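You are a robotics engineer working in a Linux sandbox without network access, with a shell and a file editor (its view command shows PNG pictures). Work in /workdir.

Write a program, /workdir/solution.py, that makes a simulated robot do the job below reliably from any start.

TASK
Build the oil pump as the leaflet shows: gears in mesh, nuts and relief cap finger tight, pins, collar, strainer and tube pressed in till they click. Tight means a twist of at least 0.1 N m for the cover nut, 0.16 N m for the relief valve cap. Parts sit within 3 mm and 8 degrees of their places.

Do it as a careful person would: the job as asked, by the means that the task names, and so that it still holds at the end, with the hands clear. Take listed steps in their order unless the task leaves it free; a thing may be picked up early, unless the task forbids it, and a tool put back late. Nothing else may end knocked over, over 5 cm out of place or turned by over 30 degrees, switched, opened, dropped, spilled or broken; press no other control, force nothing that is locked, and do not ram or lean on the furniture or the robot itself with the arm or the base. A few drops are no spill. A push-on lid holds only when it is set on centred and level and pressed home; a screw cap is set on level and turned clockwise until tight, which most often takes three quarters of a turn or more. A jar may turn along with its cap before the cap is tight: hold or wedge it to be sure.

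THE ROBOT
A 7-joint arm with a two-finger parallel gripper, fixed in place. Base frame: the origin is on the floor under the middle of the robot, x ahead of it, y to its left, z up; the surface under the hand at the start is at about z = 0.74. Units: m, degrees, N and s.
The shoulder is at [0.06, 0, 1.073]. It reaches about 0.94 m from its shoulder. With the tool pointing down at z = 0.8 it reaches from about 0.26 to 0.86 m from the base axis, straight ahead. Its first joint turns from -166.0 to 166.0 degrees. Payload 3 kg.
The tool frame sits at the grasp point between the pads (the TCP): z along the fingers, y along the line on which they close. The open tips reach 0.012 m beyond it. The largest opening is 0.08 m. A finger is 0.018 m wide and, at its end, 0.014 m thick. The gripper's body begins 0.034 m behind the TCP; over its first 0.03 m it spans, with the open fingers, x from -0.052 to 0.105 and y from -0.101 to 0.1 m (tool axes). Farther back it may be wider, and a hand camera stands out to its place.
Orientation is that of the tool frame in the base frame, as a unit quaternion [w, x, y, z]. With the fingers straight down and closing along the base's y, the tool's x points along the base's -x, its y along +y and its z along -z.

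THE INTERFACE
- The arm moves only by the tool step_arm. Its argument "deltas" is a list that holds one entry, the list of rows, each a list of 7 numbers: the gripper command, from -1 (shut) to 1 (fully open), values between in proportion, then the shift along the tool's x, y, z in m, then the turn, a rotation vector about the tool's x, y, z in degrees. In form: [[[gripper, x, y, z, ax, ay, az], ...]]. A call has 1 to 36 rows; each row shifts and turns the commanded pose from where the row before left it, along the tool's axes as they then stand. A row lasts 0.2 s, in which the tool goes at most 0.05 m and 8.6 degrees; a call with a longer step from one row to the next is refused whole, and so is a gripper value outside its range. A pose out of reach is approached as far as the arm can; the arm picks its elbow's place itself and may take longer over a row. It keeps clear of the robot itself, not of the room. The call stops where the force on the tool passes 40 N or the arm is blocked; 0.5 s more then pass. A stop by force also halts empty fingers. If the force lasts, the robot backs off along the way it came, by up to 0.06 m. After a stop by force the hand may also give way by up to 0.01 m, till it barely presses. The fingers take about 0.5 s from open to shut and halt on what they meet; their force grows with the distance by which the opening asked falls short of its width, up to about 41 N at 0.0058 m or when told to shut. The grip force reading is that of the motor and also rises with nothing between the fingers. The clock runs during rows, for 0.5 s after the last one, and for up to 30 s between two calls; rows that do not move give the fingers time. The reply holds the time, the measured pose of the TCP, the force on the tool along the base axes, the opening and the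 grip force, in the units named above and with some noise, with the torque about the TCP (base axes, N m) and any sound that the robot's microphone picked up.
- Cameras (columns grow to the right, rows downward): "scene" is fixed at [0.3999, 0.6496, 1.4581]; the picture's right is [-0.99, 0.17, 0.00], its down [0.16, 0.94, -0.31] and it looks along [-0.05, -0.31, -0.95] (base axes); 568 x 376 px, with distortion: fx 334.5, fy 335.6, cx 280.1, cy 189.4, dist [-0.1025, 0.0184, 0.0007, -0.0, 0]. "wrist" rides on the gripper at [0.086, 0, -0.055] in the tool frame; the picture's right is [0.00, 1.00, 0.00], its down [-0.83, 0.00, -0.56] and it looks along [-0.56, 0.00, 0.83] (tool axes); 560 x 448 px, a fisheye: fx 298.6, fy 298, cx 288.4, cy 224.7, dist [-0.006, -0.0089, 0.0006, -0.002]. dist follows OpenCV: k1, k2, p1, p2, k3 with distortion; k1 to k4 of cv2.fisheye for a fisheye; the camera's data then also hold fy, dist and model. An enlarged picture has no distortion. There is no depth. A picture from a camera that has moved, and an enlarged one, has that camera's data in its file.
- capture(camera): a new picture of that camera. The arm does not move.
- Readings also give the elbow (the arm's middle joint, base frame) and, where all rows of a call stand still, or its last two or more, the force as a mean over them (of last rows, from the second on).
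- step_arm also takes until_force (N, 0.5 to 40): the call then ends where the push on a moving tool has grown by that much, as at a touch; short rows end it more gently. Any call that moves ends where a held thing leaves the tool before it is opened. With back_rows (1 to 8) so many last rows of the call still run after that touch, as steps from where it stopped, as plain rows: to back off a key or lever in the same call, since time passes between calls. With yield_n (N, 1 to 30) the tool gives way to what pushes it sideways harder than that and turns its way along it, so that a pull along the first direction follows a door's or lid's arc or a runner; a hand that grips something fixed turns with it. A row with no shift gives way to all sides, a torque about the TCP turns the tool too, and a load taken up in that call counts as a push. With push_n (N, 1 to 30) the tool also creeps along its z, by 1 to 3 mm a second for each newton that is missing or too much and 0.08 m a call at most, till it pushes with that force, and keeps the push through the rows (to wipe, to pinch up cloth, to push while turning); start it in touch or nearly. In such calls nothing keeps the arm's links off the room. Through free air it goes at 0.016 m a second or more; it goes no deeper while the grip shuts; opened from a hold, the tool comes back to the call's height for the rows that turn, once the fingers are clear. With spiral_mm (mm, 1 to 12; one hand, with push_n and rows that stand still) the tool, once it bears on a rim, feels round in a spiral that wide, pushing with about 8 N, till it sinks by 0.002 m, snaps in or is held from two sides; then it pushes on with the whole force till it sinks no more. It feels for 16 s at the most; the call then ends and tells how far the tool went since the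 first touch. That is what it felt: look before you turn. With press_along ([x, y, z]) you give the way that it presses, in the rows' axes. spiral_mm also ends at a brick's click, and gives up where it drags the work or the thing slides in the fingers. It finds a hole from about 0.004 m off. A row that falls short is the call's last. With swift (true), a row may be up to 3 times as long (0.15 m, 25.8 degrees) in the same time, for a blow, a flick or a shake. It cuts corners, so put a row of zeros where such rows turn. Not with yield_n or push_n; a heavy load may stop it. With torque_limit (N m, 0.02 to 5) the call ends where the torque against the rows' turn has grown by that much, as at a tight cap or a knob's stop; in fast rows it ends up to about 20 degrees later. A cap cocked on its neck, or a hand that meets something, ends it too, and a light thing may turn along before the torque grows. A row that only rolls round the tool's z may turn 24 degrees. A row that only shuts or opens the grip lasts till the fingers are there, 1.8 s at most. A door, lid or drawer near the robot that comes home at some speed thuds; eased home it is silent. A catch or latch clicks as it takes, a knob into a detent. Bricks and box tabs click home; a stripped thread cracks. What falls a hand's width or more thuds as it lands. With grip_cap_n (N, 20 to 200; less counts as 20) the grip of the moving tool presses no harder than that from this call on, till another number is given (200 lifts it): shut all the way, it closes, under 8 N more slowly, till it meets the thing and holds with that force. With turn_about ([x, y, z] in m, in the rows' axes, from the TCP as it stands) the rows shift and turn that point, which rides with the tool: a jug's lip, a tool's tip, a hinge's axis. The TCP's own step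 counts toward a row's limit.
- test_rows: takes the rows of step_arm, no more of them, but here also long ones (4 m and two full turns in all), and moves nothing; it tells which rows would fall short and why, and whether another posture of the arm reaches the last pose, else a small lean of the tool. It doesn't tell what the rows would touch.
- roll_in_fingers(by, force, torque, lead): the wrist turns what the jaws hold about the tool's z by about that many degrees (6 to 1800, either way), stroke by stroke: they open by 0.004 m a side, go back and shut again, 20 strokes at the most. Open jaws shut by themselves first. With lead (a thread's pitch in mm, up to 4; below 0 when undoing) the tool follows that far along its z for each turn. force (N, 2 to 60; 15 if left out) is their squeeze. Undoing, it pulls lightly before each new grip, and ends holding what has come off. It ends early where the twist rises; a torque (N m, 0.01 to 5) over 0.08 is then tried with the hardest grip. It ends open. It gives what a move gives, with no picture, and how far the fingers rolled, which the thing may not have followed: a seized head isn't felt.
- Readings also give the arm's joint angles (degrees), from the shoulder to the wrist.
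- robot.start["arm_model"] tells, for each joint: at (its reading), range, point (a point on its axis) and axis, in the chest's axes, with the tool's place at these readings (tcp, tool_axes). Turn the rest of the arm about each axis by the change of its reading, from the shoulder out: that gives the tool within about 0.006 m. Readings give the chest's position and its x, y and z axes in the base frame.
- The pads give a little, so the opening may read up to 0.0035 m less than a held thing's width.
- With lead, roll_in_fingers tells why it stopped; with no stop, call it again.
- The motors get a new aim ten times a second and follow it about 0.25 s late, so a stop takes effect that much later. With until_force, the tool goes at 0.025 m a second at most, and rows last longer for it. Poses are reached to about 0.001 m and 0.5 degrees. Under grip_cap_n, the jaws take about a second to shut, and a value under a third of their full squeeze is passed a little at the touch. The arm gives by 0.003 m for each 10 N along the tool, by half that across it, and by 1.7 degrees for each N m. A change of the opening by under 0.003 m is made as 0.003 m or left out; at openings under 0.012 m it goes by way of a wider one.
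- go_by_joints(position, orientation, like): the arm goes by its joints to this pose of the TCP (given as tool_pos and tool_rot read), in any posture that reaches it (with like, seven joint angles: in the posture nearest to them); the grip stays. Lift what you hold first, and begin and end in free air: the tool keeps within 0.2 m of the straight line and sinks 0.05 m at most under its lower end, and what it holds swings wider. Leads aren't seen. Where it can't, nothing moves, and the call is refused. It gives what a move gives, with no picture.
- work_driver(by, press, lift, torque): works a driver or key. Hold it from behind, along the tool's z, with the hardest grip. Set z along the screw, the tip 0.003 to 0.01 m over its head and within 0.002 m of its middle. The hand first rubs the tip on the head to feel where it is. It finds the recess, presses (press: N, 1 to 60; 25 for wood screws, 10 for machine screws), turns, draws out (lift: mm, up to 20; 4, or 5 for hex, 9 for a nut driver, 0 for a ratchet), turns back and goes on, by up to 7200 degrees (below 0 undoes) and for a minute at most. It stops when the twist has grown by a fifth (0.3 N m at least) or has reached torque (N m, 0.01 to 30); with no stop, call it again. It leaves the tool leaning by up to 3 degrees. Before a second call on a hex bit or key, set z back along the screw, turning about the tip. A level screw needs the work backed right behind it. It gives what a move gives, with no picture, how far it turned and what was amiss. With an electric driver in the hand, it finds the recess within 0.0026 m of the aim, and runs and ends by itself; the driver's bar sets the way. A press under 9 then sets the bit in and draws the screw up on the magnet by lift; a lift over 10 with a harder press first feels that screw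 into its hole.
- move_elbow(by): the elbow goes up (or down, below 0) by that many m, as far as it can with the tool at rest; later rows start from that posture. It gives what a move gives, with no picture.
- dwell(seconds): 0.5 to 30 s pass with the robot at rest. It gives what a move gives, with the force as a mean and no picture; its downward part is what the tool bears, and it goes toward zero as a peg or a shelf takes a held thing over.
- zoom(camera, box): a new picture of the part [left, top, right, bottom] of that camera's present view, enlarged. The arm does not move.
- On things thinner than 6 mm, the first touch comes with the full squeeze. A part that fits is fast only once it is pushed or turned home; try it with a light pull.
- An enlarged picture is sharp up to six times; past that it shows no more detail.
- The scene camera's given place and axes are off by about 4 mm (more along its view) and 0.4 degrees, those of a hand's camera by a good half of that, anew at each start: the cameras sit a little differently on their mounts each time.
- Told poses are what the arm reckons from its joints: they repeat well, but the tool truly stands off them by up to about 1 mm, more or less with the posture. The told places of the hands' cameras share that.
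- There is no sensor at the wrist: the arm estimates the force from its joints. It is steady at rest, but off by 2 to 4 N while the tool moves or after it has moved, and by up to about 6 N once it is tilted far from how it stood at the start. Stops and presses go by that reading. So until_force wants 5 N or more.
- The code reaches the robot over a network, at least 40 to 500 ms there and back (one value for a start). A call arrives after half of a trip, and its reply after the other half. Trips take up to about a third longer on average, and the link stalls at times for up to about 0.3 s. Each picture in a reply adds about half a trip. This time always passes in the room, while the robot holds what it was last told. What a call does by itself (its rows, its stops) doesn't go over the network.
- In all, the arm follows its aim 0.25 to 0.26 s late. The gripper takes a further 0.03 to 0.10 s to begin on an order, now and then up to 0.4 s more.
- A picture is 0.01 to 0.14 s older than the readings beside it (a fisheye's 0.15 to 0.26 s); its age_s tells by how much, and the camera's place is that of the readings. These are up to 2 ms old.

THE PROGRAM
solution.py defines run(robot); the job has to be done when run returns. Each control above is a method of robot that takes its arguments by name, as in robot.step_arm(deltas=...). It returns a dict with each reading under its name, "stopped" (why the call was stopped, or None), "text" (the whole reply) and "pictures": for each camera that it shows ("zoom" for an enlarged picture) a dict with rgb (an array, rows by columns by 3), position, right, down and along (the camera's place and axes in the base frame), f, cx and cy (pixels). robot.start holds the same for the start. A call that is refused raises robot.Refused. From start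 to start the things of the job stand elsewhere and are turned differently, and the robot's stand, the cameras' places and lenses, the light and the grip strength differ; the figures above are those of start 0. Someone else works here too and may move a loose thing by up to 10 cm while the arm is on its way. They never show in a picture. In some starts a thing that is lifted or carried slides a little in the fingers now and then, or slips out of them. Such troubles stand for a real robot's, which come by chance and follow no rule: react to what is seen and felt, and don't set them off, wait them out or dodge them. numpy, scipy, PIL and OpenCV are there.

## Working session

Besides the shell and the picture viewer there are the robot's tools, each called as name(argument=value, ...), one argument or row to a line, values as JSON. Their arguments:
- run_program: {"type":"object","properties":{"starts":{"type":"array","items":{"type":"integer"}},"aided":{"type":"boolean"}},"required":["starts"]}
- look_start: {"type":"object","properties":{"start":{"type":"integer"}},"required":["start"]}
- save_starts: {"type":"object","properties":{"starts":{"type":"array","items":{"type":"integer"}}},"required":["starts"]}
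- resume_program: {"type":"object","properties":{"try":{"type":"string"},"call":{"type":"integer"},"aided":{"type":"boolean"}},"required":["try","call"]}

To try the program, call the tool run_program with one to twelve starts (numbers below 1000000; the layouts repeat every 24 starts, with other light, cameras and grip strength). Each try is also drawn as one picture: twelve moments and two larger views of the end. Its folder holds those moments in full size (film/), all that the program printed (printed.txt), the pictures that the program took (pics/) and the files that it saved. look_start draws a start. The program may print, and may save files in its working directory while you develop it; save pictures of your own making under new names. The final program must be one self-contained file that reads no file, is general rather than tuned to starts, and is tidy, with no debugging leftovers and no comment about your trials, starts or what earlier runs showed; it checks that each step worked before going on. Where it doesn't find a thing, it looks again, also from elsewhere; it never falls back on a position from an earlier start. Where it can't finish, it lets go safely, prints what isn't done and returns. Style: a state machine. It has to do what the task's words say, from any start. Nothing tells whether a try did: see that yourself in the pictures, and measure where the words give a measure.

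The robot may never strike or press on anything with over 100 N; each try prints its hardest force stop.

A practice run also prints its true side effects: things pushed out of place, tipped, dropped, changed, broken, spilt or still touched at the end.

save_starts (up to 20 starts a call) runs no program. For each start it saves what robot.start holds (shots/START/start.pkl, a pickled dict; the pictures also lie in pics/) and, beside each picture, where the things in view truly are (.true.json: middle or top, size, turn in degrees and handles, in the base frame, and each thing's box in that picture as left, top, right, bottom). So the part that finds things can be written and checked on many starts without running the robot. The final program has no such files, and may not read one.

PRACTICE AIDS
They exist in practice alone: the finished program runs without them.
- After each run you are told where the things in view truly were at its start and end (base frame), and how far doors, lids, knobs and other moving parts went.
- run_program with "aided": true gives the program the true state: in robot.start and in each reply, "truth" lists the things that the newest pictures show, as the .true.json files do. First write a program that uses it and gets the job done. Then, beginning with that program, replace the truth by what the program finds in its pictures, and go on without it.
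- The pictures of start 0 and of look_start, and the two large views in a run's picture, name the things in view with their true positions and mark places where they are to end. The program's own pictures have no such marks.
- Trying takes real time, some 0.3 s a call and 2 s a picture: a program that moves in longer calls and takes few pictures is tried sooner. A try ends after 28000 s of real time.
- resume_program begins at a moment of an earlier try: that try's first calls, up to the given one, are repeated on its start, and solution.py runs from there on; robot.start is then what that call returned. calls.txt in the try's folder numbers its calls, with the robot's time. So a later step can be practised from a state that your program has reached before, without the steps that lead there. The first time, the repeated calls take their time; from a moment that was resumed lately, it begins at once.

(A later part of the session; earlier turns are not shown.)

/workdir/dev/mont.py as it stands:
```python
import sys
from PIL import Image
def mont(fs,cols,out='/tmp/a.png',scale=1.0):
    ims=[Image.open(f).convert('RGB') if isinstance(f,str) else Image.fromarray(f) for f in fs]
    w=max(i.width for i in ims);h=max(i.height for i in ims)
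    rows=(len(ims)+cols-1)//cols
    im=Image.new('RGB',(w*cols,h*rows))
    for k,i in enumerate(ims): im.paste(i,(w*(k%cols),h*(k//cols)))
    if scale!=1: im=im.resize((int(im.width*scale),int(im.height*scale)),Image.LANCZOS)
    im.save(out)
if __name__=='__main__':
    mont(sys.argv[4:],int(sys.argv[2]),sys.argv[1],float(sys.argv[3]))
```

```bash
cd /workdir && cat dev/src/30_view.py
```

```text
# ---------------------------------------------------------------- pictures and edge fitting

@dataclass
class Camera:
    """The wrist camera's told mount on the tool and the correction that calibration finds for it."""
    mount: np.ndarray
    correction: np.ndarray = field(default_factory=lambda: np.eye(4))
    mat: np.ndarray = None      # the mat's hue as this camera sees it


def told_camera_pose(picture):
    axes = np.column_stack([picture['right'], picture['down'], picture['along']])
    return pose(Rotation.from_matrix(axes).as_matrix(), 1000 * np.asarray(picture['position']))


class View:
    """An enlarged (distortion-free) wrist picture."""

    def __init__(self, picture, camera, opening=80.0):
        self.camera, self.opening = camera, opening
        self.told = told_camera_pose(picture)
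        self.f, self.centre = picture['f'], np.array([picture['cx'], picture['cy']])
        self.rgb = picture['rgb']
        self.size = np.array(self.rgb.shape[1::-1])
        self.logs = np.log(cv2.GaussianBlur(self.rgb.astype(np.float32), (0, 0), 0.8) + 25)
        self._responses = {}
        self._sort_colours()

    def _sort_colours(self):
        """Labels each pixel by its hue and measures its brightness, both against the mat's."""
        red, green, blue = np.moveaxis(cv2.GaussianBlur(np.log(self.rgb.astype(np.float32) + 6), (0, 0), 1.1), -1, 0)
        hue = np.dstack([red - green, blue - green])
        if self.camera.mat is None:
            self.camera.mat = np.median(hue[(hue[..., 0] < -0.15) & (hue[..., 1] < 0.08) & (green > 4)], axis=0)
        near = np.linalg.norm(hue - self.camera.mat, axis=-1) < 0.08
        enough = near.mean() > 0.05
        hue -= np.median(hue[near], axis=0) if enough else self.camera.mat
        self.shade = green - np.median(green[near] if enough else green)
        distances = [np.sum((hue - np.float32(h)) ** 2, axis=-1) for h in HUES.values()]
        self.colours = np.argmin(distances, axis=0).astype(np.uint8)

    def responses(self, slack):
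        """For eight directions, how clear an edge (0 to 255) runs that way within slack pixels of each pixel."""
        if 0 not in self._responses:
            across, down = (cv2.Sobel(self.logs, cv2.CV_32F, *order, scale=0.25) for order in ((1, 0), (0, 1)))
            steps = np.stack([edge_contrast(down * cos - across * sin) for cos, sin in circle_points(np.arange(8) * 22.5)])
            strength = np.maximum(steps - 1.5 * np.roll(steps, 4, axis=0), 0)
            self._responses[0] = (255 * strength / (strength + 0.1)).astype(np.uint8)
        if slack not in self._responses:
            near = np.ones((2 * slack + 1,) * 2, np.uint8)
            self._responses[slack] = np.stack([cv2.blur(cv2.dilate(r, near), (3, 3)) for r in self._responses[0]])
        return self._responses[slack]

    def shows(self, colour):
        if colour == 'white':
            return self.shows('grey') & (self.shade > 0.1)
        core = self.shows('grey') & (self.shade < -0.35) if colour == 'black' else self.colours == list(HUES).index(colour)
        if colour in ('black', 'copper'):  # blur gives their borders to other hues
            core = cv2.morphologyEx(core.astype(np.uint8), cv2.MORPH_OPEN, np.ones((3, 3), np.uint8))
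            return grown(core, 1 if colour == 'black' else 2) > 0
        return core

    @property
    def pose(self):
        return self.told @ self.camera.correction

    @property
    def tool(self):
        return self.told @ inverse(self.camera.mount)

    @property
    def eye(self):
        return self.pose[:3, 3]

    def project(self, points):
        local = apply(inverse(self.pose), points)
        return self.centre + self.f * local[..., :2] / np.maximum(local[..., 2:], 1.0)

    def on_plane(self, pixels, height):
        rays = np.c_[(np.atleast_2d(pixels) - self.centre) / self.f, np.ones(len(np.atleast_2d(pixels)))]
        rays = rays @ self.pose[:3, :3].T
        return self.eye + rays * ((height - self.eye[2]) / np.minimum(rays[:, 2], -1e-3))[:, None]

    def scale(self, point):
        """Pixels for each mm at the point."""
        return self.f / max((point - self.eye) @ self.pose[:3, 2], 1.0)

    def margin(self, point):
        """How far inside the picture the point lies, in mm."""
        pixel = self.project(point)
        return np.minimum(pixel, self.size - pixel).min() / self.scale(point)

    def sees(self, point, margin=0.0):
        return (point - self.eye) @ self.pose[:3, 2] > 20 and self.margin(point) > margin

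    def inside(self, pixels, margin=3):
        return np.all((pixels >= margin) & (pixels < self.size - margin), axis=-1)

    def sample(self, image, pixels):
        pixels = pixels.astype(np.float32)
        return cv2.remap(image, pixels[..., 0], pixels[..., 1], cv2.INTER_LINEAR, borderMode=cv2.BORDER_REPLICATE)


@dataclass
class Edges:
    """Edge points of a shape in one view, each with the picture's edge found next to it."""
    view: View
    index: np.ndarray
    points: np.ndarray
    normals: np.ndarray
    found: np.ndarray
    weight: np.ndarray
    outline: np.ndarray
    offset: np.ndarray


def find_edges(shape, T, view, reach, occluders=(), most=700):
    """Looks, within reach (mm) across each visible edge of the shape at pose T, for an edge in the picture."""
    eye = view.eye
    index, outline = shape.visible_edges(apply(inverse(T), eye))
    points = apply(T, shape.points[index])
    pixels = view.project(points)
    along = view.project(points + 0.1 * shape.tangents[index] @ T[:3, :3].T) - pixels
    scale = view.f / np.maximum((points - eye) @ view.pose[:3, 2], 1.0)
    keep = np.flatnonzero(view.inside(pixels) & (np.linalg.norm(along, axis=1) > 0.03 * scale))
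    if len(keep) > most:
        keep = keep[np.linspace(0, len(keep) - 1, most).astype(int)]
    for other, U in occluders:
        back = inverse(U)
        keep = keep[~other.hides(apply(back, points[keep] + unit(eye - points[keep])), apply(back, eye))]
    if len(keep) < 8:
        return None
    index, outline, pixels, scale, along = index[keep], outline[keep], pixels[keep], scale[keep], unit(along[keep])
    normals = along[:, ::-1] * [1, -1]

    span = max(reach * np.median(scale), 2.0)
    steps = np.arange(-np.ceil(span) - 2, np.ceil(span) + 3)
    line = pixels[:, None] + steps[None, :, None] * normals[:, None]
    ahead, behind = (view.sample(view.logs, line + side * along[:, None]) for side in (1.5, -1.5))
    profile = (ahead + behind) / 2
    across = edge_contrast(profile[:, 2:] - profile[:, :-2])
    strength = np.maximum(across - 0.7 * edge_contrast(ahead - behind)[:, 1:-1], 0)
    left, middle, right = across[:, :-2], across[:, 1:-1], across[:, 2:]
    clarity = strength[:, 1:-1] / (strength[:, 1:-1] + 0.08)
    merit = clarity * ((middle >= left) & (middle > right)) * np.exp(-0.5 * (steps[2:-2] / (0.7 * span)) ** 2)
    best = (np.arange(len(merit)), merit.argmax(1))
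    bend = np.minimum(left[best] - 2 * middle[best] + right[best], -1e-6)
    offset = steps[2:-2][best[1]] + np.clip(0.5 * (left[best] - right[best]) / bend, -0.5, 0.5)
    weight = np.where(merit[best] > 0, np.clip((clarity[best] - 0.15) / 0.5, 0, 1), 0)
    return Edges(view, index, shape.points[index], normals, pixels + offset[:, None] * normals, weight, outline,
                 offset / scale)


def edge_contrast(difference):
    """The size of a step in log colour; a change of hue counts more than one of brightness."""
    brightness = difference.mean(-1)
    return np.sqrt(brightness ** 2 + 3 * np.sum((difference - brightness[..., None]) ** 2, axis=-1))


def edge_equations(edges, T, pivot):
    """Residuals in mm and their derivatives by the thing's motion about the pivot and by the camera's own."""
    view = edges.view
    C = view.pose
    world = apply(T, edges.points)
    local = apply(inverse(C), world)
    flat = local[:, :2] / local[:, 2:]
    residual = np.sum((view.centre + view.f * flat - edges.found) * edges.normals, axis=1) * local[:, 2] / view.f
    slope = np.c_[edges.normals, -np.sum(flat * edges.normals, axis=1)]
    slope_world = slope @ C[:3, :3].T
    by_thing = np.c_[slope_world, np.radians(np.cross(world - pivot, slope_world))]
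    by_camera = -np.c_[slope, np.radians(np.cross(local, slope))]
    return residual, by_thing, by_camera


def motion(step):
    return pose(cv2.Rodrigues(np.radians(step[3:6]))[0], step[:3])


def robust_weights(edges, residual, reach):
    return edges.weight * np.where(edges.outline, 1.0, 0.6) / (1 + (residual / (0.3 * reach)) ** 2) ** 2


FREE = (30, 30, 30, 60, 60, 60)
RESTING = (30, 30, 0.001, 0.001, 0.001, 60)


def fit(shape, T, views, reaches=(3, 2, 1.2, 0.7, 0.5), freedom=FREE, axes=np.eye(3), occluders=lambda view: ()):
    """Moves the shape from pose T onto the pictures' edges.

    freedom tells how far it may go along and about the given axes (mm, degrees).
    """
    basis = np.kron(np.eye(2), axes)
    stiffness = basis @ np.diag(1 / np.array(freedom, float) ** 2) @ basis.T
    moved = np.zeros(6)
    for reach in reaches:
        sets = [e for e in (find_edges(shape, T, view, reach, occluders(view)) for view in views) if e]
        for _ in range(3):
            pivot = apply(T, shape.centre)
            H, g = stiffness.copy(), stiffness @ moved
            for edges in sets:
                residual, J, _ = edge_equations(edges, T, pivot)
                w = robust_weights(edges, residual, reach) / (0.3 + 0.3 * reach) ** 2
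                H += J.T @ (w[:, None] * J)
                g += J.T @ (w * residual)
            step = -np.linalg.solve(H + np.diag([0.5, 0.5, 0.5, 0.02, 0.02, 0.02]), g)
            moved += step
            T = about(pivot, motion(step)) @ T
    return T


def edge_support(shape, T, views, occluders=lambda view: ()):
    """The share of the shape's visible edges that the pictures bear out, 0 to 1."""
    shares = []
    for view in views:
        tolerance = max(0.45, 1.1 * np.linalg.norm(apply(T, shape.centre) - view.eye) / view.f)
        edges = find_edges(shape, T, view, 1.5 * tolerance, occluders(view))
        if edges:
            hit = edges.weight * np.exp(-0.5 * (edges.offset / tolerance) ** 4)
            shares.append(np.average(hit, weights=np.where(edges.outline, 1.0, 0.4)))
    return float(np.mean(shares)) if shares else 0.0



def search(shape, poses, views, slack=0.7, occluders=lambda view: ()):
    """Scores many poses, all near the first one, by the edges that the pictures show within slack (mm) of theirs."""
    poses, scores = np.asarray(poses), 0
    for view in views:
        edges = find_edges(shape, poses[0], view, 1, occluders(view), most=250)
        if edges is None:
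            continue
        moved = inverse(view.pose) @ poses
        local = edges.points @ moved[:, :3, :3].transpose(0, 2, 1) + moved[:, None, :3, 3]
        tangents = shape.tangents[edges.index] @ moved[:, :3, :3].transpose(0, 2, 1)
        flat = local[..., :2] / local[..., 2:]
        along = tangents[..., :2] - flat * tangents[..., 2:]
        bins = np.round(np.arctan2(along[..., 1], along[..., 0]) * 8 / np.pi).astype(int) % 8
        pixels = np.clip(np.round(view.centre + view.f * flat).astype(int), 0, view.size - 1)
        responses = view.responses(int(slack * view.scale(apply(poses[0], shape.centre))))
        scores = scores + responses[bins, pixels[..., 1], pixels[..., 0]] @ np.where(edges.outline, 1.0, 0.5) / 255
    return scores + np.zeros(len(poses))


def nearby(T, pivot, ranges, steps, axes=np.eye(3)):
    """Pose T, then a grid of poses around it: ranges and steps along and about the three axes (mm, degrees)."""
    ticks = [np.arange(-(r // s), r // s + 1) * s for r, s in zip(ranges, steps)]
    grid = np.stack(np.meshgrid(*ticks, indexing='ij'), -1).reshape(-1, 6)
    grid = grid[np.argsort(np.sum((grid / steps) ** 2, axis=1))]
    turns = Rotation.from_rotvec(grid[:, 3:] @ axes.T, degrees=True).as_matrix()
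    poses = np.tile(np.eye(4), (len(grid), 1, 1))
    poses[:, :3, :3] = turns @ T[:3, :3]
    poses[:, :3, 3] = pivot + turns @ (T[:3, 3] - pivot) + grid[:, :3] @ axes.T
    return poses


def relocate(shape, T, views, reach=6.0, spin=3.0, occluders=lambda view: ()):
    """The pose of a thing that rests level within reach (mm) and spin (degrees) of pose T."""
    step = max(1.0, reach / 7)
    poses = nearby(T, apply(T, shape.centre), (reach, reach, 0, 0, 0, spin), (step, step, 1, 1, 1, 60 * step / shape.radius))
    T = poses[search(shape, poses, views, step / 2, occluders).argmax()]
    return fit(shape, T, views, (1.5 * step, 1, 0.7, 0.5), RESTING, occluders=occluders)


def calibrate(camera, T, body_views, pad_view):
    """Corrects the camera from views of the body, at about pose T, and of the open pads; gives the body's pose."""
    body, pads = SHAPES['body'], SHAPES['pads']
    tried = nearby(pad_view.tool, pad_view.tool[:3, 3], (6, 6, 6, 0, 0, 0), [0.75] * 6, pad_view.tool[:3, :3])
    seen = tried[search(pads, tried, [pad_view], 0.4).argmax()]
    seen = fit(pads, seen, [pad_view], (1, 0.6, 0.4), (5, 5, 5, 0.01, 0.01, 0.01))
    camera.correction = shift(*(pad_view.tool[:3, 3] - seen[:3, 3]) @ pad_view.pose[:3, :3]) @ camera.correction
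    T = relocate(body, T, body_views, 8, 4)

    # The unknowns: the body's motion, the camera's, and a small offset of each view's own.
    sightings = [(body, view) for view in body_views] + [(pads, pad_view)]
    prior = 1 / np.r_[30, 30, 5, 0.1, 0.1, 30, [2.5] * 3, [0.3] * 3, [0.2] * 3 * len(sightings)] ** 2
    offsets = [relocate(body, T, [view], 4, 0)[:3, 3] - T[:3, 3] for view in body_views]
    moved = np.concatenate([np.zeros(12), *offsets, np.zeros(3)])
    for reach in (2, 1.5, 1, 0.7, 0.5, 0.5):
        H, g, pivot = np.diag(prior), prior * moved, apply(T, body.centre)
        for k, (shape, view) in enumerate(sightings):
            own = slice(12 + 3 * k, 15 + 3 * k)
            U = shift(*moved[own]) @ (T if shape is body else view.tool)
            edges = find_edges(shape, U, view, reach, most=1200)
            if edges:
                residual, by_thing, by_camera = edge_equations(edges, U, pivot)
                J = np.zeros((len(residual), len(prior)))
                J[:, :6], J[:, 6:12], J[:, own] = by_thing * (shape is body), by_camera, by_thing[:, :3]
                w = robust_weights(edges, residual, reach) / 0.7 ** 2
                H += J.T @ (w[:, None] * J)
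                g += J.T @ (w * residual)
        step = -np.linalg.solve(H, g)
        moved += step
        T = about(pivot, motion(step[:6])) @ T
        camera.correction = camera.correction @ motion(step[6:12])
    calibrate.moved = moved
    return T
```

```bash
cd /workdir && cat dev/src/35_find.py
```

```text
# ---------------------------------------------------------------- finding things in pictures

@dataclass(eq=False)
class Thing:
    name: str
    pose: np.ndarray
    quality: float = 1.0

    @property
    def shape(self):
        return SHAPES[self.name]

    @property
    def centre(self):
        return apply(self.pose, self.shape.centre)

    @property
    def axis(self):
        return self.pose[:3, 2]


def hand_things(tool, opening):
    fingers = [Thing('finger', tool @ turn(Z, side) @ shift(y=opening / 2)) for side in (0, 180)]
    return fingers + [Thing('palm', tool)]


def silhouette(thing, view, origin=(0, 0), size=None):
    """The thing's outline, filled, in the picture or in a window of it."""
    mask = np.zeros((view.size if size is None else size)[::-1], np.uint8)
    pixels = np.clip(view.project(apply(thing.pose, thing.shape.piece_points)) - origin, -4000, 4000)
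    for piece in np.split(np.round(8 * pixels).astype(np.int32), thing.shape.piece_ends):
        cv2.fillConvexPoly(mask, cv2.convexHull(piece), 1, shift=3)
    return mask


def grown(mask, pixels):
    side = 2 * max(int(round(pixels)), 1) + 1
    return cv2.dilate(mask, cv2.getStructuringElement(cv2.MORPH_ELLIPSE, (side, side)))


def window(thing, view, margin):
    """Origin and size of the picture's part that holds the thing, with a margin in pixels."""
    pixels = np.clip(view.project(apply(thing.pose, thing.shape.piece_points)), -600, 1200)
    low = np.floor(pixels.min(0) - margin).astype(int)
    return low, np.ceil(pixels.max(0) + margin).astype(int) - low + 1


def cut(image, origin, size):
    """A window of the image; zero where it sticks out."""
    part = np.zeros(size[::-1], np.float32)
    (x0, y0), (x1, y1) = np.maximum(origin, 0), np.minimum(origin + size, image.shape[::-1])
    if x1 > x0 and y1 > y0:
        part[y0 - origin[1]:y1 - origin[1], x0 - origin[0]:x1 - origin[0]] = image[y0:y1, x0:x1]
    return part


class Evidence:
    """Which pixels of a view speak for a thing of some colour (1), against it (-1) or tell nothing (0)."""

    def __init__(self, view, known, ground):
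        self.view, self.tallies = view, {}
        self.occluders = [t for t in known if t.name not in BOARDS and view.sees(t.centre, -t.shape.radius)]
        self.occluders += hand_things(view.tool, view.opening)
        self.open = np.ones(view.size[::-1], np.int8)
        labels = [Thing('label', board.pose @ shift(y=board.shape.low[1])) for board in ground.boards]
        for thing in self.occluders + [label for label in labels if view.sees(label.centre, -40)]:
            fringe = 14 * view.scale(thing.centre) if thing.name == 'leaflet' else 2
            self.open[grown(silhouette(thing, view), min(fringe, 30)) > 0] = 0
        rows, columns = np.mgrid[0:view.size[1]:4, 0:view.size[0]:4]
        spots = view.on_plane(np.c_[columns.ravel(), rows.ravel()] + 1.5, ground.table)
        on_bench = ground.margin(spots) > 3
        for thing in known:
            if thing.name == 'leaflet':
                along, behind, _ = apply(inverse(thing.pose), spots).T
                on_bench &= (np.abs(along) > 230) | (behind < 0)
        self.bench = cv2.resize(on_bench.reshape(rows.shape).astype(np.float32), tuple(view.size.tolist())) > 0.5

    def votes(self, colour):
        if colour not in self.tallies:
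            region = self.open if colour == 'white' else self.open * self.bench
            against = region * ~self.view.shows(AKIN[colour]) if colour in AKIN else region
            self.tallies[colour] = np.where(self.view.shows(colour), region, -against)
        return self.tallies[colour]

    def hiders(self):
        return [(thing.shape, thing.pose) for thing in self.occluders]


def agreement(votes, mask, rim):
    """How well a filled outline, with the rim around it, matches the votes at each place: 1 at best."""
    own, other = np.maximum(votes, 0), np.maximum(-votes, 0)
    hits, misses, spill = (cv2.matchTemplate(a, b.astype(np.float32), cv2.TM_CCORR)
                           for a, b in ((own, mask), (other, mask), (own, rim)))
    return hits / (0.85 * (hits + misses) + 0.15 * mask.sum() + spill + 1e-3)


def template(thing, view):
    width = np.clip(0.25 * thing.shape.radius, 3, 12) * view.scale(thing.centre)
    origin, size = window(thing, view, width + 2)
    mask = silhouette(thing, view, origin, size)
    return origin, size, mask, grown(mask, width) - grown(mask, 1)


def slide(thing, view, votes, reach):
    """The thing moved level to where its outline fits the votes best, within reach (pixels); and how well."""
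    origin, size, mask, rim = template(thing, view)
    reach = np.ceil(np.broadcast_to(reach, 2)).astype(int)
    scores = agreement(cut(votes, origin - reach, size + 2 * reach), mask, rim)
    _, best, _, place = cv2.minMaxLoc(scores)
    centre = view.on_plane(view.project(thing.centre) + place - reach, thing.centre[2])[0]
    return Thing(thing.name, shift(*(centre - thing.centre)) @ thing.pose, best)


def attitudes(name):
    """The ways in which a thing of that kind may lie about."""
    kind = KINDS[name]
    for tilt in kind.tilts:
        period = kind.period if tilt % 180 == 0 else 180 if tilt == 90 and kind.reversible else 360
        for yaw in np.arange(0, period or 1, 12 if period < 90 else 15):
            yield turn(Z, yaw) @ turn(Y if name != 'leaflet' else X, tilt)


def proposals(name, evidence, ground, rivals=()):
    """Rough poses for such a thing, one for each tilt at each patch of its colour that no two rival views show better."""
    view, shape, kind = evidence.view, SHAPES[name], KINDS[name]
    votes = evidence.votes(kind.colour)
    patches = cv2.morphologyEx((votes > 0).astype(np.uint8), cv2.MORPH_OPEN, np.ones((3, 3), np.uint8))
    _, _, boxes, _ = cv2.connectedComponentsWithStats(patches)
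    thin, medium, long = np.sort(shape.high - shape.low)
    least = medium * (thin if name in PARTS else long / 2)
    found = []
    for left, top, width, height, area in boxes[1:]:
        middle = (left + width / 2, top + height / 2)
        spot = view.on_plane(middle, ground.table + 15)[0]
        better = sum(rival.margin(spot) > view.margin(spot) for rival in rivals)
        if area < 0.3 * least * view.scale(spot) ** 2 or better > 1:
            continue
        best = {}
        for attitude in attitudes(name):
            thing = Thing(name, attitude)
            for _ in range(2):
                place = view.on_plane(middle, max(thing.centre[2], ground.table))[0]
                thing = ground.lower(Thing(name, shift(*(place - thing.centre)) @ thing.pose))
            spare = np.abs(np.array([width, height]) - window(thing, view, 0)[1])
            thing = slide(thing, view, votes, spare / 2 + 3)
            tilt = round(angle_between(attitude[:3, 2], Z))
            if tilt not in best or thing.quality > best[tilt].quality:
                best[tilt] = thing
        for thing in best.values():
            if thing.quality > 0.4:
                found += [slide(rest, view, votes, 4) for rest in resting_poses(thing, ground)]
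    return found


def resting_poses(thing, ground):
    """How the thing may rest at about this place: one way on even ground, several at an edge."""
    if thing.name not in PARTS or np.ptp(ground.height(apply(thing.pose, 1.2 * thing.shape.hull - 0.2 * thing.shape.centre))) == 0:
        return [ground.lower(thing)]
    rests = [ground.lower(thing)]
    for offset in [np.zeros(3)] + [3 * level(angle) for angle in range(0, 360, 90)]:
        rest = ground.settle(Thing(thing.name, shift(*offset) @ thing.pose))
        if not any(angle_between(rest.axis, other.axis) < 6 and abs(rest.centre[2] - other.centre[2]) < 3 for other in rests):
            rests.append(rest)
    return rests


def judge(thing, evidences):
    """Sets the thing's quality, 0 to 1, from how its outline, edges and brightness bear out in the views."""
    kind, fills, shades, weights = KINDS[thing.name], [], [], []
    for evidence in evidences:
        origin, size, mask, rim = template(thing, evidence.view)
        votes = cut(evidence.votes(kind.colour), origin, size)
        seen = np.abs(votes[mask > 0]).sum() / max(mask.sum(), 1)
        if seen > 0.25:
            fills.append(agreement(votes, mask, rim).item())
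            shades.append(np.median(cut(evidence.view.shade, origin, size)[mask * cut(evidence.open, origin, size) > 0]))
            weights.append(seen ** 2)
    if not fills:
        return Thing(thing.name, thing.pose, 0.0)
    hiders = {evidence.view: evidence.hiders() for evidence in evidences}
    support = edge_support(thing.shape, thing.pose, list(hiders), hiders.get)
    shade = np.average(shades, weights=weights)
    judge.parts = (np.average(fills, weights=weights), support, shade)
    off_shade = max(kind.shade[0] - shade, shade - kind.shade[1], 0)
    return Thing(thing.name, thing.pose, np.average(fills, weights=weights) * np.sqrt(support) * np.exp(-2 * off_shade))


def refine(thing, evidences, ground):
    """Fits a roughly placed part to the edges in the views that show it best."""
    evidences = [e for e in evidences if e.view.sees(thing.centre, -thing.shape.radius / 3)]
    evidences = sorted(evidences, key=lambda e: -e.view.scale(thing.centre) * max(e.view.margin(thing.centre), 1) ** 0.3)
    hiders = {evidence.view: evidence.hiders() for evidence in evidences[:4]}
    views, shape, T, period = list(hiders), thing.shape, thing.pose, KINDS[thing.name].period
    step = 60 / shape.radius
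    stages = [((2, 2, 0, 0, 0, 9 if thing.axis[2] < 0.95 or period == 360 else 0), np.eye(3))]
    if 0 < period < 360:
        stages.insert(0, ((1, 1, 0, 0, 0, period / 2), T[:3, :3]))
    for ranges, axes in stages:
        poses = nearby(T, apply(T, shape.centre), ranges, (1, 1, 1, 1, 1, step), axes)
        T = poses[search(shape, poses, views, 0.5, hiders.get).argmax()]
    reaches = (2.5, 1.5, 1, 0.7, 0.5)
    free = Thing(thing.name, fit(shape, T, views, reaches, (30, 30, 30 if len(views) > 1 else 0.1, 30, 30, 60),
                                 occluders=hiders.get))
    rest = ground.settle(free)
    afloat = np.linalg.norm(rest.centre - free.centre)
    rest = judge(Thing(thing.name, fit(shape, rest.pose, views, reaches[1:], RESTING, occluders=hiders.get)), evidences[:4])
    free = judge(free, evidences[:4])
    free.quality *= np.interp(afloat, (3, 9), (0.93, 0.8))
    return max(rest, free, key=lambda t: t.quality)


def climb(thing, evidences):
    """Shifts and turns a large thing on the table while the match of its outline improves."""
    def match(T):
        total = 0
        for evidence in evidences:
            votes = evidence.votes(KINDS[thing.name].colour)
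            total += votes[silhouette(Thing(thing.name, T), evidence.view) > 0].sum()
        return total

    T, best = thing.pose, match(thing.pose)
    for size in thing.shape.radius * np.array([0.2, 0.1, 0.05, 0.02, 0.01]):
        angle = np.degrees(size / thing.shape.radius)
        for _ in range(12):
            moves = [shift(*size * level(a)) for a in range(0, 360, 45)]
            moves += [about(T[:3, 3], turn(Z, a)) for a in (angle, -angle)]
            scores = [match(move @ T) for move in moves]
            if max(scores) <= best:
                break
            T, best = moves[int(np.argmax(scores))] @ T, max(scores)
    return Thing(thing.name, T, best)


def find_large(name, views, known, ground):
    """Finds the body, a board or the leaflet in wide views."""
    evidences = [Evidence(view, known, ground) for view in views]
    rough = sorted((t for e in evidences for t in proposals(name, e, ground)), key=lambda t: -t.quality)[:3]
    starts = [Thing(name, t.pose @ turn(Z, spin)) for t in rough for spin in ([0, 180] if name == 'body' else [0])]
    if name == 'leaflet':
        starts = [ground.lower(Thing(name, shift(*t.centre) @ turn(Z, heading(t.centre) - 90) @ turn(X, 60)
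                                      @ shift(*-t.shape.centre))) for t in rough]
    if not starts:
        return None
    found = (judge(climb(thing, evidences), evidences) for thing in starts)
    return max(found, key=lambda thing: thing.quality)


def alike(a, b, distance=4.0):
    same_axis = angle_between(a.axis, b.axis) < 15 or KINDS[a.name].reversible and angle_between(a.axis, -b.axis) < 15
    same_turn = KINDS[a.name].period < 360 or angle_between(a.pose[:3, 0], b.pose[:3, 0]) < 20
    return np.linalg.norm(a.centre - b.centre) < distance and same_axis and same_turn


def overlap(a, b):
    small, large = sorted((a, b), key=lambda thing: thing.shape.radius)
    if np.linalg.norm(a.centre - b.centre) > a.shape.radius + b.shape.radius:
        return False
    inner = small.shape.centre + 0.7 * (small.shape.skin - small.shape.centre)
    return (large.shape.contains(apply(inverse(large.pose) @ small.pose, inner)).mean() > 0.1
            or np.linalg.norm(a.centre - b.centre) < 0.6 * small.shape.radius)


def detect(wanted, views, known, ground, least=0.5):
    """Finds the wanted parts (a name for each piece) in the views, beside the known things: large ones first."""
    found = []
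    for large in (True, False):
        names = [name for name in wanted if (SHAPES[name].radius > 26) == large]
        evidences = [Evidence(view, known + found, ground) for view in views]
        candidates = [thing for name in sorted(set(names)) for thing in
                      candidates_for(name, 3 + 3 * names.count(name), evidences, ground) if thing.quality > least]
        detect.candidates = candidates + ([] if large else detect.candidates)
        found += assign(names, candidates)
    return found


def candidates_for(name, most, evidences, ground):
    views = [evidence.view for evidence in evidences]
    distinct = []
    for thing in sorted((t for e in evidences for t in proposals(name, e, ground, views)), key=lambda t: -t.quality):
        if not any(alike(thing, other, 2.0) for other in distinct):
            distinct.append(thing)
    judged = sorted((judge_roughly(thing, evidences) for thing in distinct[:3 * most]), key=lambda t: -t.quality)
    return [refine(thing, evidences, ground) for thing in judged[:most]]


def assign(names, candidates):
    """Gives each name at most one candidate and each place at most one name, for the best total quality."""
    places = []
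    for thing in sorted(candidates, key=lambda t: -t.quality):
        place = next((place for place in places if overlap(thing, next(iter(place.values())))), None)
        if place is None:
            places.append({thing.name: thing})
        else:
            place.setdefault(thing.name, thing)
    gains = np.array([[place[name].quality if name in place else 0 for place in places] for name in names])
    rows, columns = linear_sum_assignment(gains.reshape(len(names), len(places)), maximize=True)
    return [places[column][names[row]] for row, column in zip(rows, columns) if gains[row, column] > 0]


def judge_roughly(thing, evidences):
    """The thing with its outline's mean agreement in all views that show it as its quality."""
    scores = [slide(thing, e.view, e.votes(KINDS[thing.name].colour), 3).quality
              for e in evidences if e.view.sees(thing.centre, thing.shape.radius / 2)]
    return Thing(thing.name, thing.pose, np.mean([thing.quality] + scores))


class Ground:
    """The bench's top: its height, the outline of its mat and the boards that things may lie on."""

    def __init__(self, table, views):
        self.table = table
        points = []
        for view in views:
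            mat = (view.shows('mat') & (view.shade > -0.8)).astype(np.uint8)
            _, labels, stats, _ = cv2.connectedComponentsWithStats(cv2.erode(mat, np.ones((3, 3), np.uint8)))
            large = 1 + np.flatnonzero(stats[1:, 4] > 0.2 * stats[1:, 4].max(initial=0))
            points.append(view.on_plane(np.argwhere(np.isin(labels, large))[:, ::-1], table))
        self.outline = cv2.boxPoints(cv2.minAreaRect(np.vstack(points)[:, :2].astype(np.float32))).astype(float)
        self.lay([])

    def margin(self, points):
        """How far inside the mat's outline each point lies."""
        sides = unit(np.roll(self.outline, -1, axis=0) - self.outline)
        inward = sides[:, ::-1] * [-1, 1]
        inward *= np.sign((self.outline.mean(0) - self.outline[0]) @ inward[0])
        return (np.asarray(points)[..., :2] @ inward.T - np.sum(self.outline * inward, axis=1)).min(-1)

    def lay(self, things):
        """Draws the height map anew, with these level things on the table."""
        self.boards = [thing for thing in things if thing.name in BOARDS]
        self.corner = self.outline.min(0) - 50
        self.relief = np.zeros(np.ceil(np.ptp(self.outline, axis=0) + 100).astype(int)[::-1], np.uint8)
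        tops = [apply(t.pose, solid.vertices()[-1]) for t in things for solid in t.shape.solids if not solid.hole]
        for top in sorted(tops, key=lambda top: top[0, 2]):
            ring = np.round(8 * (top[:, :2] - self.corner)).astype(np.int32)
            cv2.fillConvexPoly(self.relief, ring, int(round(top[0, 2] - self.table)), shift=3)

    def height(self, points):
        cells = np.clip(np.round(points[..., :2] - self.corner).astype(int), 0, np.array(self.relief.shape[::-1]) - 1)
        return self.table + self.relief[cells[..., 1], cells[..., 0]]

    def lower(self, thing):
        """The thing raised or lowered until it just touches the ground."""
        points = apply(thing.pose, thing.shape.hull)
        floor = self.height(points) if thing.name in PARTS else self.table
        return Thing(thing.name, shift(z=np.max(floor - points[:, 2])) @ thing.pose, thing.quality)

    def settle(self, thing):
        """The thing lowered and tipped as far as its weight would tip it."""
        def weight_point(t):
            return apply(t.pose, t.shape.weight_point)

        thing = self.lower(thing)
        side = unit(np.cross(Z, thing.axis))
        axes = [side, -side] if abs(thing.axis[2]) < 0.7 else [level(a) for a in range(0, 360, 30)]
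        for angle in (4, 1):
            for _ in range(12):
                tipped = [self.lower(Thing(thing.name, about(weight_point(thing), turn(axis, angle)) @ thing.pose,
                                           thing.quality)) for axis in axes]
                lowest = min(tipped, key=lambda t: weight_point(t)[2])
                if weight_point(lowest)[2] > weight_point(thing)[2] - 0.005 * angle:
                    break
                thing = lowest
        return thing
```

```bash
cd /workdir && cat dev/src/40_arm.py dev/collect.py dev/off.py dev/t_detect.py dev/build.sh
```

```text
# ---------------------------------------------------------------- the arm

class Kinematics:
    """Forward and inverse kinematics from the arm model that the robot tells at the start."""

    def __init__(self, start):
        model = start['arm_model']
        chest = pose(np.array(start['chest axes']).T, 1000 * np.array(start['chest position']))
        self.zero, self.limits = np.array(model['at']), np.array(model['range'])
        self.points = apply(chest, 1000 * np.array(model['point']))
        self.axes = unit(np.array(model['axis']) @ chest[:3, :3].T)
        self.tool = chest @ pose(Rotation.from_matrix(np.array(model['tool_axes']).T).as_matrix(),
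                                 1000 * np.array(model['tcp']))
        self.shoulder = self.points[1]
        self.cross = np.array([np.cross(np.eye(3), axis) for axis in self.axes])
        self.square = self.cross @ self.cross

    def forward(self, q):
        angle = np.radians(q - self.zero)[:, None, None]
        turns = np.eye(3) + np.sin(angle) * self.cross + (1 - np.cos(angle)) * self.square
        R, t = np.eye(3), np.zeros(3)
        points, axes = np.empty((7, 3)), np.empty((7, 3))
        for i in range(7):
            points[i], axes[i] = R @ self.points[i] + t, R @ self.axes[i]
            R = R @ turns[i]
            t = points[i] - R @ self.points[i]
        return pose(R, t) @ self.tool, points, axes

    def within_reach(self, T):
        """A quick test, from the wrist's distance to the shoulder."""
        to_shoulder = self.shoulder - (T[:3, 3] - 210.4 * T[:3, 2])
        along = to_shoulder @ T[:3, 2]
        return np.hypot(np.linalg.norm(to_shoulder - along * T[:3, 2]) - 88, along) < 717

    def solve(self, T, seed, comfort=0.3):
        """Joint angles for the pose, found from the seed, or None."""
        q = np.array(seed, float)
        low, high = self.limits[:, 0] + 5, self.limits[:, 1] - 5
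        low[3] = 30
        for k in range(40):
            now, points, axes = self.forward(q)
            error = np.r_[(T[:3, 3] - now[:3, 3]) / 300, cv2.Rodrigues(T[:3, :3] @ now[:3, :3].T)[0].ravel()]
            if np.abs(error).max() < 1e-3 and (k > 8 or not comfort):
                return q
            J = np.vstack([np.cross(axes, now[:3, 3] - points).T / 300, axes.T])
            right = J.T @ np.linalg.inv(J @ J.T + 1e-3 * np.eye(6))
            step = np.degrees(right @ error)
            if comfort and k < 10:
                wish = np.clip(q, low + 25, high - 25) - q
                wish[2] -= 0.5 * q[2]
                step += comfort * (wish - right @ (J @ wish))
            q = np.clip(q + step * min(1, 25 / max(np.abs(step).max(), 1e-9)), low, high)
        return None

    def postures(self, T):
        """Elbow-up joint angles that reach the pose."""
        if not self.within_reach(T):
            return []
        azimuth = heading(T[:3, 3] - 200 * T[:3, 2] - self.shoulder)
        wrists = [(0, 50)] if T[2, 2] < -0.8 else [(0, 50), (100, 70), (-100, 70)]
        found = []
        for twist, bend in wrists:
            seed = np.array([azimuth, 20, 0, 110, twist, bend, 0.0])
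            start = self.forward(seed)[0]
            x = inverse(start)[:3, :3] @ (swing(T[:3, 2], start[:3, 2]) @ T)[:3, 0]
            seed[6] = wrap(heading(x) + 45) - 45
            q = self.solve(T, np.clip(seed, *self.limits.T))
            if q is not None and all(np.abs(q - other).max() > 15 for other in found):
                found.append(q)
        return found

    def strain(self, q):
        """Grows as joints near their ends or the arm its full stretch."""
        room = np.minimum(q - self.limits[:, 0], self.limits[:, 1] - q)
        return np.sum(np.maximum(0, 1 - room / 25) ** 2) + max(0, 1 - (q[3] - 30) / 30) ** 2 + (q[2] / 120) ** 2


class Arm:
    """The robot's controls in mm and base-frame poses; keeps track of the commanded pose."""

    def __init__(self, robot):
        self.robot = robot
        self.kinematics = Kinematics(robot.start)
        self._read(robot.start)
        self.aim, self.asked = self.tool, 80.0
        wrist = robot.start['pictures']['wrist']
        self.lens = {key: wrist[key] for key in ('f', 'fy', 'cx', 'cy', 'dist')}
        self.frame = np.array(wrist['rgb'].shape[1::-1])
        self.camera = Camera(inverse(pose(self.kinematics.tool[:3, :3], self.tool[:3, 3])) @ told_camera_pose(wrist))

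    def _read(self, reply):
        w, x, y, z = reply['tool_rot']
        self.tool = pose(Rotation.from_quat([x, y, z, w]).as_matrix(), 1000 * np.array(reply['tool_pos']))
        self.joints = np.array(reply['joint angles'], float)
        self.force = np.array(reply.get('mean force', reply['ft_force']), float)
        self.opening = 1000 * reply['opening']
        self.reply = reply
        return reply

    def _rows(self, poses):
        rows, last = [], self.aim
        for T in poses:
            step = inverse(last) @ T
            rows.append([self.asked / 40 - 1, *(step[:3, 3] / 1000), *rotation_vector(step)])
            last = T
        return [[[float(value) for value in row] for row in rows]]

    def follow(self, poses, **options):
        """Runs one row for each pose; tells whether all of them ran."""
        for first in range(0, len(poses), 36):
            part = poses[first:first + 36]
            reply = self._read(self.robot.step_arm(deltas=self._rows(part), **options))
            self.aim = self.tool if reply['stopped'] else part[-1]
            if reply['stopped']:
                return False
        return True

    def line(self, target, stride=30.0, start=None):
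        """Poses along the straight way to the target, stride mm apart at the most."""
        start = self.aim if start is None else start
        way, spin = target[:3, 3] - start[:3, 3], rotation_vector(target @ inverse(start))
        count = int(max(1, np.ceil(np.linalg.norm(way) / stride), np.ceil(np.linalg.norm(spin) / 8)))
        return [pose(cv2.Rodrigues(np.radians(spin * s))[0] @ start[:3, :3], start[:3, 3] + way * s)
                for s in np.arange(1, count + 1) / count]

    def move(self, target, stride=30.0, rest=0, **options):
        return self.follow(self.line(target, stride) + [target] * rest, **options)

    def jump(self, target, joints):
        x, y, z, w = Rotation.from_matrix(target[:3, :3]).as_quat()
        reply = self._read(self.robot.go_by_joints(position=[float(v) for v in target[:3, 3] / 1000],
                                                   orientation=[float(v) for v in (w, x, y, z)],
                                                   like=[float(v) for v in joints]))
        self.aim = self.tool if reply['stopped'] else target
        return not reply['stopped']

    def set_opening(self, width, **options):
        self.asked = float(np.clip(width, 0, 80))
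        return self.follow([self.aim], **options)

    def rest(self, seconds=0.5):
        self._read(self.robot.dwell(seconds=seconds))

    def picture(self, point, size):
        """An enlarged wrist picture that shows size mm around the point."""
        local = apply(inverse(self.tool @ self.camera.mount @ self.camera.correction), point)
        lens = self.lens
        matrix = np.array([[lens['f'], 0, lens['cx']], [0, lens['fy'], lens['cy']], [0, 0, 1]], float)
        middle = cv2.fisheye.distortPoints(np.array([[local[:2] / local[2]]]), matrix, np.array(lens['dist'], float))
        half = np.clip(lens['f'] * np.arctan(size / 2 / np.linalg.norm(local)), self.frame[0] / 12, self.frame[1] / 2)
        middle = np.clip(middle.ravel(), half, self.frame - half)
        reply = self.robot.zoom(camera='wrist', box=[float(v) for v in (*(middle - half), *(middle + half))])
        return View(reply['pictures']['zoom'], self.camera, self.opening)


def tool_down(yaw, tilt=0.0):
    """Fingers down with the camera's side towards yaw; a positive tilt lowers that side."""
    x = level(yaw)
    return pose(np.column_stack([x, np.cross(-Z, x), -Z])) @ turn(Y, -tilt)


import json
from PIL import Image
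def run(robot):
    arm=Arm(robot);K=arm.kinematics;log=[];out=open('out.txt','w')
    def save(name,view_point,size):
        raw={}
        z=robot.zoom
        class P:
            pass
        v=arm.picture(view_point,size)
        t=robot.dwell(seconds=0.5) if name=='body' else arm.reply
        f=f'v_{name}_{len(log):02d}.png';Image.fromarray(v.rgb).save(f)
        log.append(dict(name=name,file=f,pic=dict(position=(v.told[:3,3]/1000).tolist(),right=v.told[:3,0].tolist(),down=v.told[:3,1].tolist(),along=v.told[:3,2].tolist(),f=v.f,cx=float(v.centre[0]),cy=float(v.centre[1])),
          tool_pos=t['tool_pos'],tool_rot=t['tool_rot'],q=t['joint angles'],opening=arm.opening,truth=t.get('truth'),mount=arm.camera.mount.tolist()))
        json.dump(log,open('log.json','w'))
    def look(P,dist,cands,off=10):
        best=None
        for yaw,el in cands:
            R=tool_down(yaw,55.8+off-el)
            ray=-np.cos(np.radians(el))*level(yaw)-np.sin(np.radians(el))*Z
            T=pose(R[:3,:3],P-dist*ray-R[:3,:3]@arm.camera.mount[:3,3])
            for q in K.postures(T):
                c=K.strain(q)+np.abs(q-arm.joints).max()/200+(90-el)/40*(len(cands)>3)
                if best is None or c<best[0]: best=(c,T,q)
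        if best is None: print('no pose',P,file=out);return False
        try: arm.jump(best[1],best[2])
        except robot.Refused as e: print('refused',e,file=out);return False
        arm.rest();return True
    allc=[(y,e) for y in range(0,360,30) for e in (90,75)]
    arm.move(shift(z=1120-arm.aim[2,3])@arm.aim)
    sh=K.shoulder*[1,1,0]
    az=heading(arm.tool[:3,3]-sh)
    P=sh+550*level(az)+740*Z
    look(P,600,allc,0);save('over',P,1100)
    P=sh+550*level(52)+740*Z
    look(P,600,allc,0);save('over',P,1100)
    flip=False
    for r,angs in ((430,(15,40,65,90)),(610,(95,77,59,41,23,5)),(780,(5,20,35,60,75,90))):
        for a in angs:
            P=sh+r*level(a)+740*Z
            if look(P,440,allc): save('tile',P,340)
    b=[t for t in robot.start['truth'] if t['name']=='oil pump body'][0]
    P=1000*np.array(b['centre']);az=heading(P-sh)
    for i,(y,e,d) in enumerate(((180,62,280),(90,80,300),(20,80,300),(270,70,280),(180,62,190))):
        if look(P,d,[(az+y,e)]): save('body',P,210)
    for w in (40,12):
        arm.set_opening(w);arm.rest();save('fingers',apply(arm.tool,[0,0,-5]),80)
    out.close()
"""offline: everything of the solution + loaders"""
import os;os.environ['OPENBLAS_NUM_THREADS']='1'
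import sys,glob,json,pickle,time
import numpy as np
np.set_printoptions(precision=2,suppress=True,linewidth=170)
sys.path.insert(0,'/workdir/dev')
from mont import mont
for _f in sorted(glob.glob('/workdir/dev/src/*.py')): exec(compile(open(_f).read(),_f,'exec'))
def load_views(d,camera=None):
    L=json.load(open(d+'/log.json'));cam=camera or Camera(np.array(L[0]['mount']));V=[]
    for e in L:
        p={k:(np.array(v) if isinstance(v,list) else v) for k,v in e['pic'].items()}
        p['rgb']=cv2.imread(d+'/'+e['file'])[:,:,::-1].copy()
        v=View(p,cam,e['opening']);v.e=e;v.name=e['name'];V.append(v)
    return cam,V
def start_of(n): return pickle.load(open(f'/workdir/shots/{n}/start.pkl','rb'))
def truth_of(n):
    out=[]
    srcs=[json.load(open(f)) for f in glob.glob(f'/workdir/shots/{n}/pics/*.true.json')]
    srcs+=[e['truth'] for e in json.load(open(f'/workdir/data/{n}/log.json')) if e.get('truth')]
    for s in srcs:
        for t in (s['things'] if isinstance(s,dict) else s):
            if 'centre' in t and not any(o['name']==t['name'] and np.linalg.norm(np.subtract(o['centre'],t['centre']))<.01 for o in out): out.append(t)
    return out
def draw(shape,T,view,occ=(),im=None,k=1.0,col=(255,0,0)):
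    if im is None: im=cv2.resize(view.rgb,None,fx=k,fy=k,interpolation=cv2.INTER_CUBIC)
    e=find_edges(shape,T,view,0.6,occ,most=4000)
    if e is None: return im
    for u,o in zip(view.project(apply(T,e.points)),e.outline):
        u=(u+.5)*k-.5
        cv2.circle(im,(int(round(u[0]*8)),int(round(u[1]*8))),5,col if o else (255,255,0),-1,cv2.LINE_AA,3)
    return im
def sheet(path,ims,cols):
    h=max(i.shape[0] for i in ims);w=max(i.shape[1] for i in ims);rows=-(-len(ims)//cols)
    out=np.zeros((rows*h,cols*w,3),np.uint8)
    for k,i in enumerate(ims): out[k//cols*h:k//cols*h+i.shape[0],k%cols*w:k%cols*w+i.shape[1]]=i
    cv2.imwrite(path,out[:,:,::-1])
NAME={'dowel pin':'pin','idler spindle':'spindle','idler gear':'idler gear','drive gear':'drive gear','pump cover':'cover','cover nut':'nut','relief plunger':'plunger','relief spring':'spring','relief valve cap':'cap','drive sprocket':'sprocket','retaining collar':'collar','outlet tube':'tube','pickup strainer':'strainer'}
ALL=['pin']*2+['nut']*4+[n for n in PARTS if n not in('pin','nut')]
def scene(n):
    cam,V=load_views(f'/workdir/data/{n}');cam.mount[:3,3]=(85.8,0,-55)
    cam.correction,table,known=pickle.load(open('/workdir/data/large.pkl','rb'))[n]
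    g=Ground(table,V[:2]);known=[Thing(*k) for k in known];g.lay(known[1:]);known[0]=climb(known[0],[Evidence(v,[],g) for v in V if v.name in('over','tile')])
    return cam,V,g,known
def crop(thing,view,size=150,others=()):
    c=view.project(thing.centre);r=max(thing.shape.radius*1.35,18)*view.scale(thing.centre);k=size/(2*r)
    im=cv2.warpAffine(view.rgb,np.array([[k,0,-k*(c[0]-r)],[0,k,-k*(c[1]-r)]]),(size,size),flags=cv2.INTER_CUBIC)
    im=np.clip(im*(150/np.percentile(im,90)),0,255).astype(np.uint8)
    for t in (thing,*others):
        e=find_edges(t.shape,t.pose,view,0.6,most=160)
        if e:
            for u in view.project(apply(t.pose,e.points)): cv2.circle(im,tuple(np.round((u-c+r)*k*8).astype(int).tolist()),4,(255,0,0),-1,cv2.LINE_AA,3)
    cv2.putText(im,f'{thing.name[:6]} {thing.quality:.2f}',(2,10),0,.38,(255,255,0));return im
exec(open('/workdir/dev/off.py').read())
ims=[]
for n in map(int,sys.argv[1:]):
    t0=time.time();cam,V,g,known=scene(n);tiles=[v for v in V if v.name=='tile']
    F=detect(ALL,tiles,known,g);tr=truth_of(n);miss=list(ALL);s=''
    for t in sorted(F,key=lambda t:ALL.index(t.name)):
        miss.remove(t.name);c=[u for u in tr if NAME.get(u['name'])==t.name]
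        u=min(c,key=lambda u:np.linalg.norm(1000*np.array(u['centre'])-t.centre)) if c else None
        tilt=angle_between(t.axis,Z)
        if u is not None:
            d=np.linalg.norm(1000*np.array(u['centre'])+[0,0,1]-t.centre);dt=min(abs(tilt-u['tilt']),abs(180-tilt-u['tilt']) if KINDS[t.name].reversible else 999)
            if d>2.7 or dt>6 or t.quality<.6: s+=f' [{t.name} q{t.quality:.2f} d{d:.1f} tilt {tilt:.0f}/{u["tilt"]}]'
        else: s+=f' ({t.name} q{t.quality:.2f} tilt {tilt:.0f})'
    rest=[c for c in detect.candidates if not any(overlap(c,f) for f in F)]
    rival=max(((c.quality-f.quality,c.name,f.name) for c in detect.candidates for f in F if overlap(c,f) and (c.name!=f.name or not alike(c,f))),default=None)
    print(n,round(time.time()-t0),'s missing',miss,s,'| stray',max(((round(c.quality,2),c.name) for c in rest),default=None),'rival',rival,flush=True)
    pickle.dump([(t.name,t.pose,t.quality) for t in F],open(f'/workdir/data/parts{n}.pkl','wb'))
    bad=[t for t in F if t.quality<.65 or t.name=='spindle']+sorted(rest,key=lambda t:-t.quality)[:2]
    ims+=[crop(t,max(tiles,key=lambda v:v.margin(t.centre)),130) for t in bad]
    for nm in miss:
        for u in tr:
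            if NAME.get(u['name'])==nm:
                t=Thing(nm,shift(*1000*np.array(u['centre'])-SHAPES[nm].centre),-n);ims.append(crop(t,max(tiles,key=lambda v:v.margin(t.centre)),130))
sheet(f'/tmp/s{sys.argv[1]}.png',ims,12)
#!/bin/bash
# usage: dev/build.sh [extra files...]  -> solution.py
cd /workdir
cat dev/src/*.py "$@" > solution.py
python3 -c "import ast;ast.parse(open('solution.py').read())" && wc -l solution.py
```

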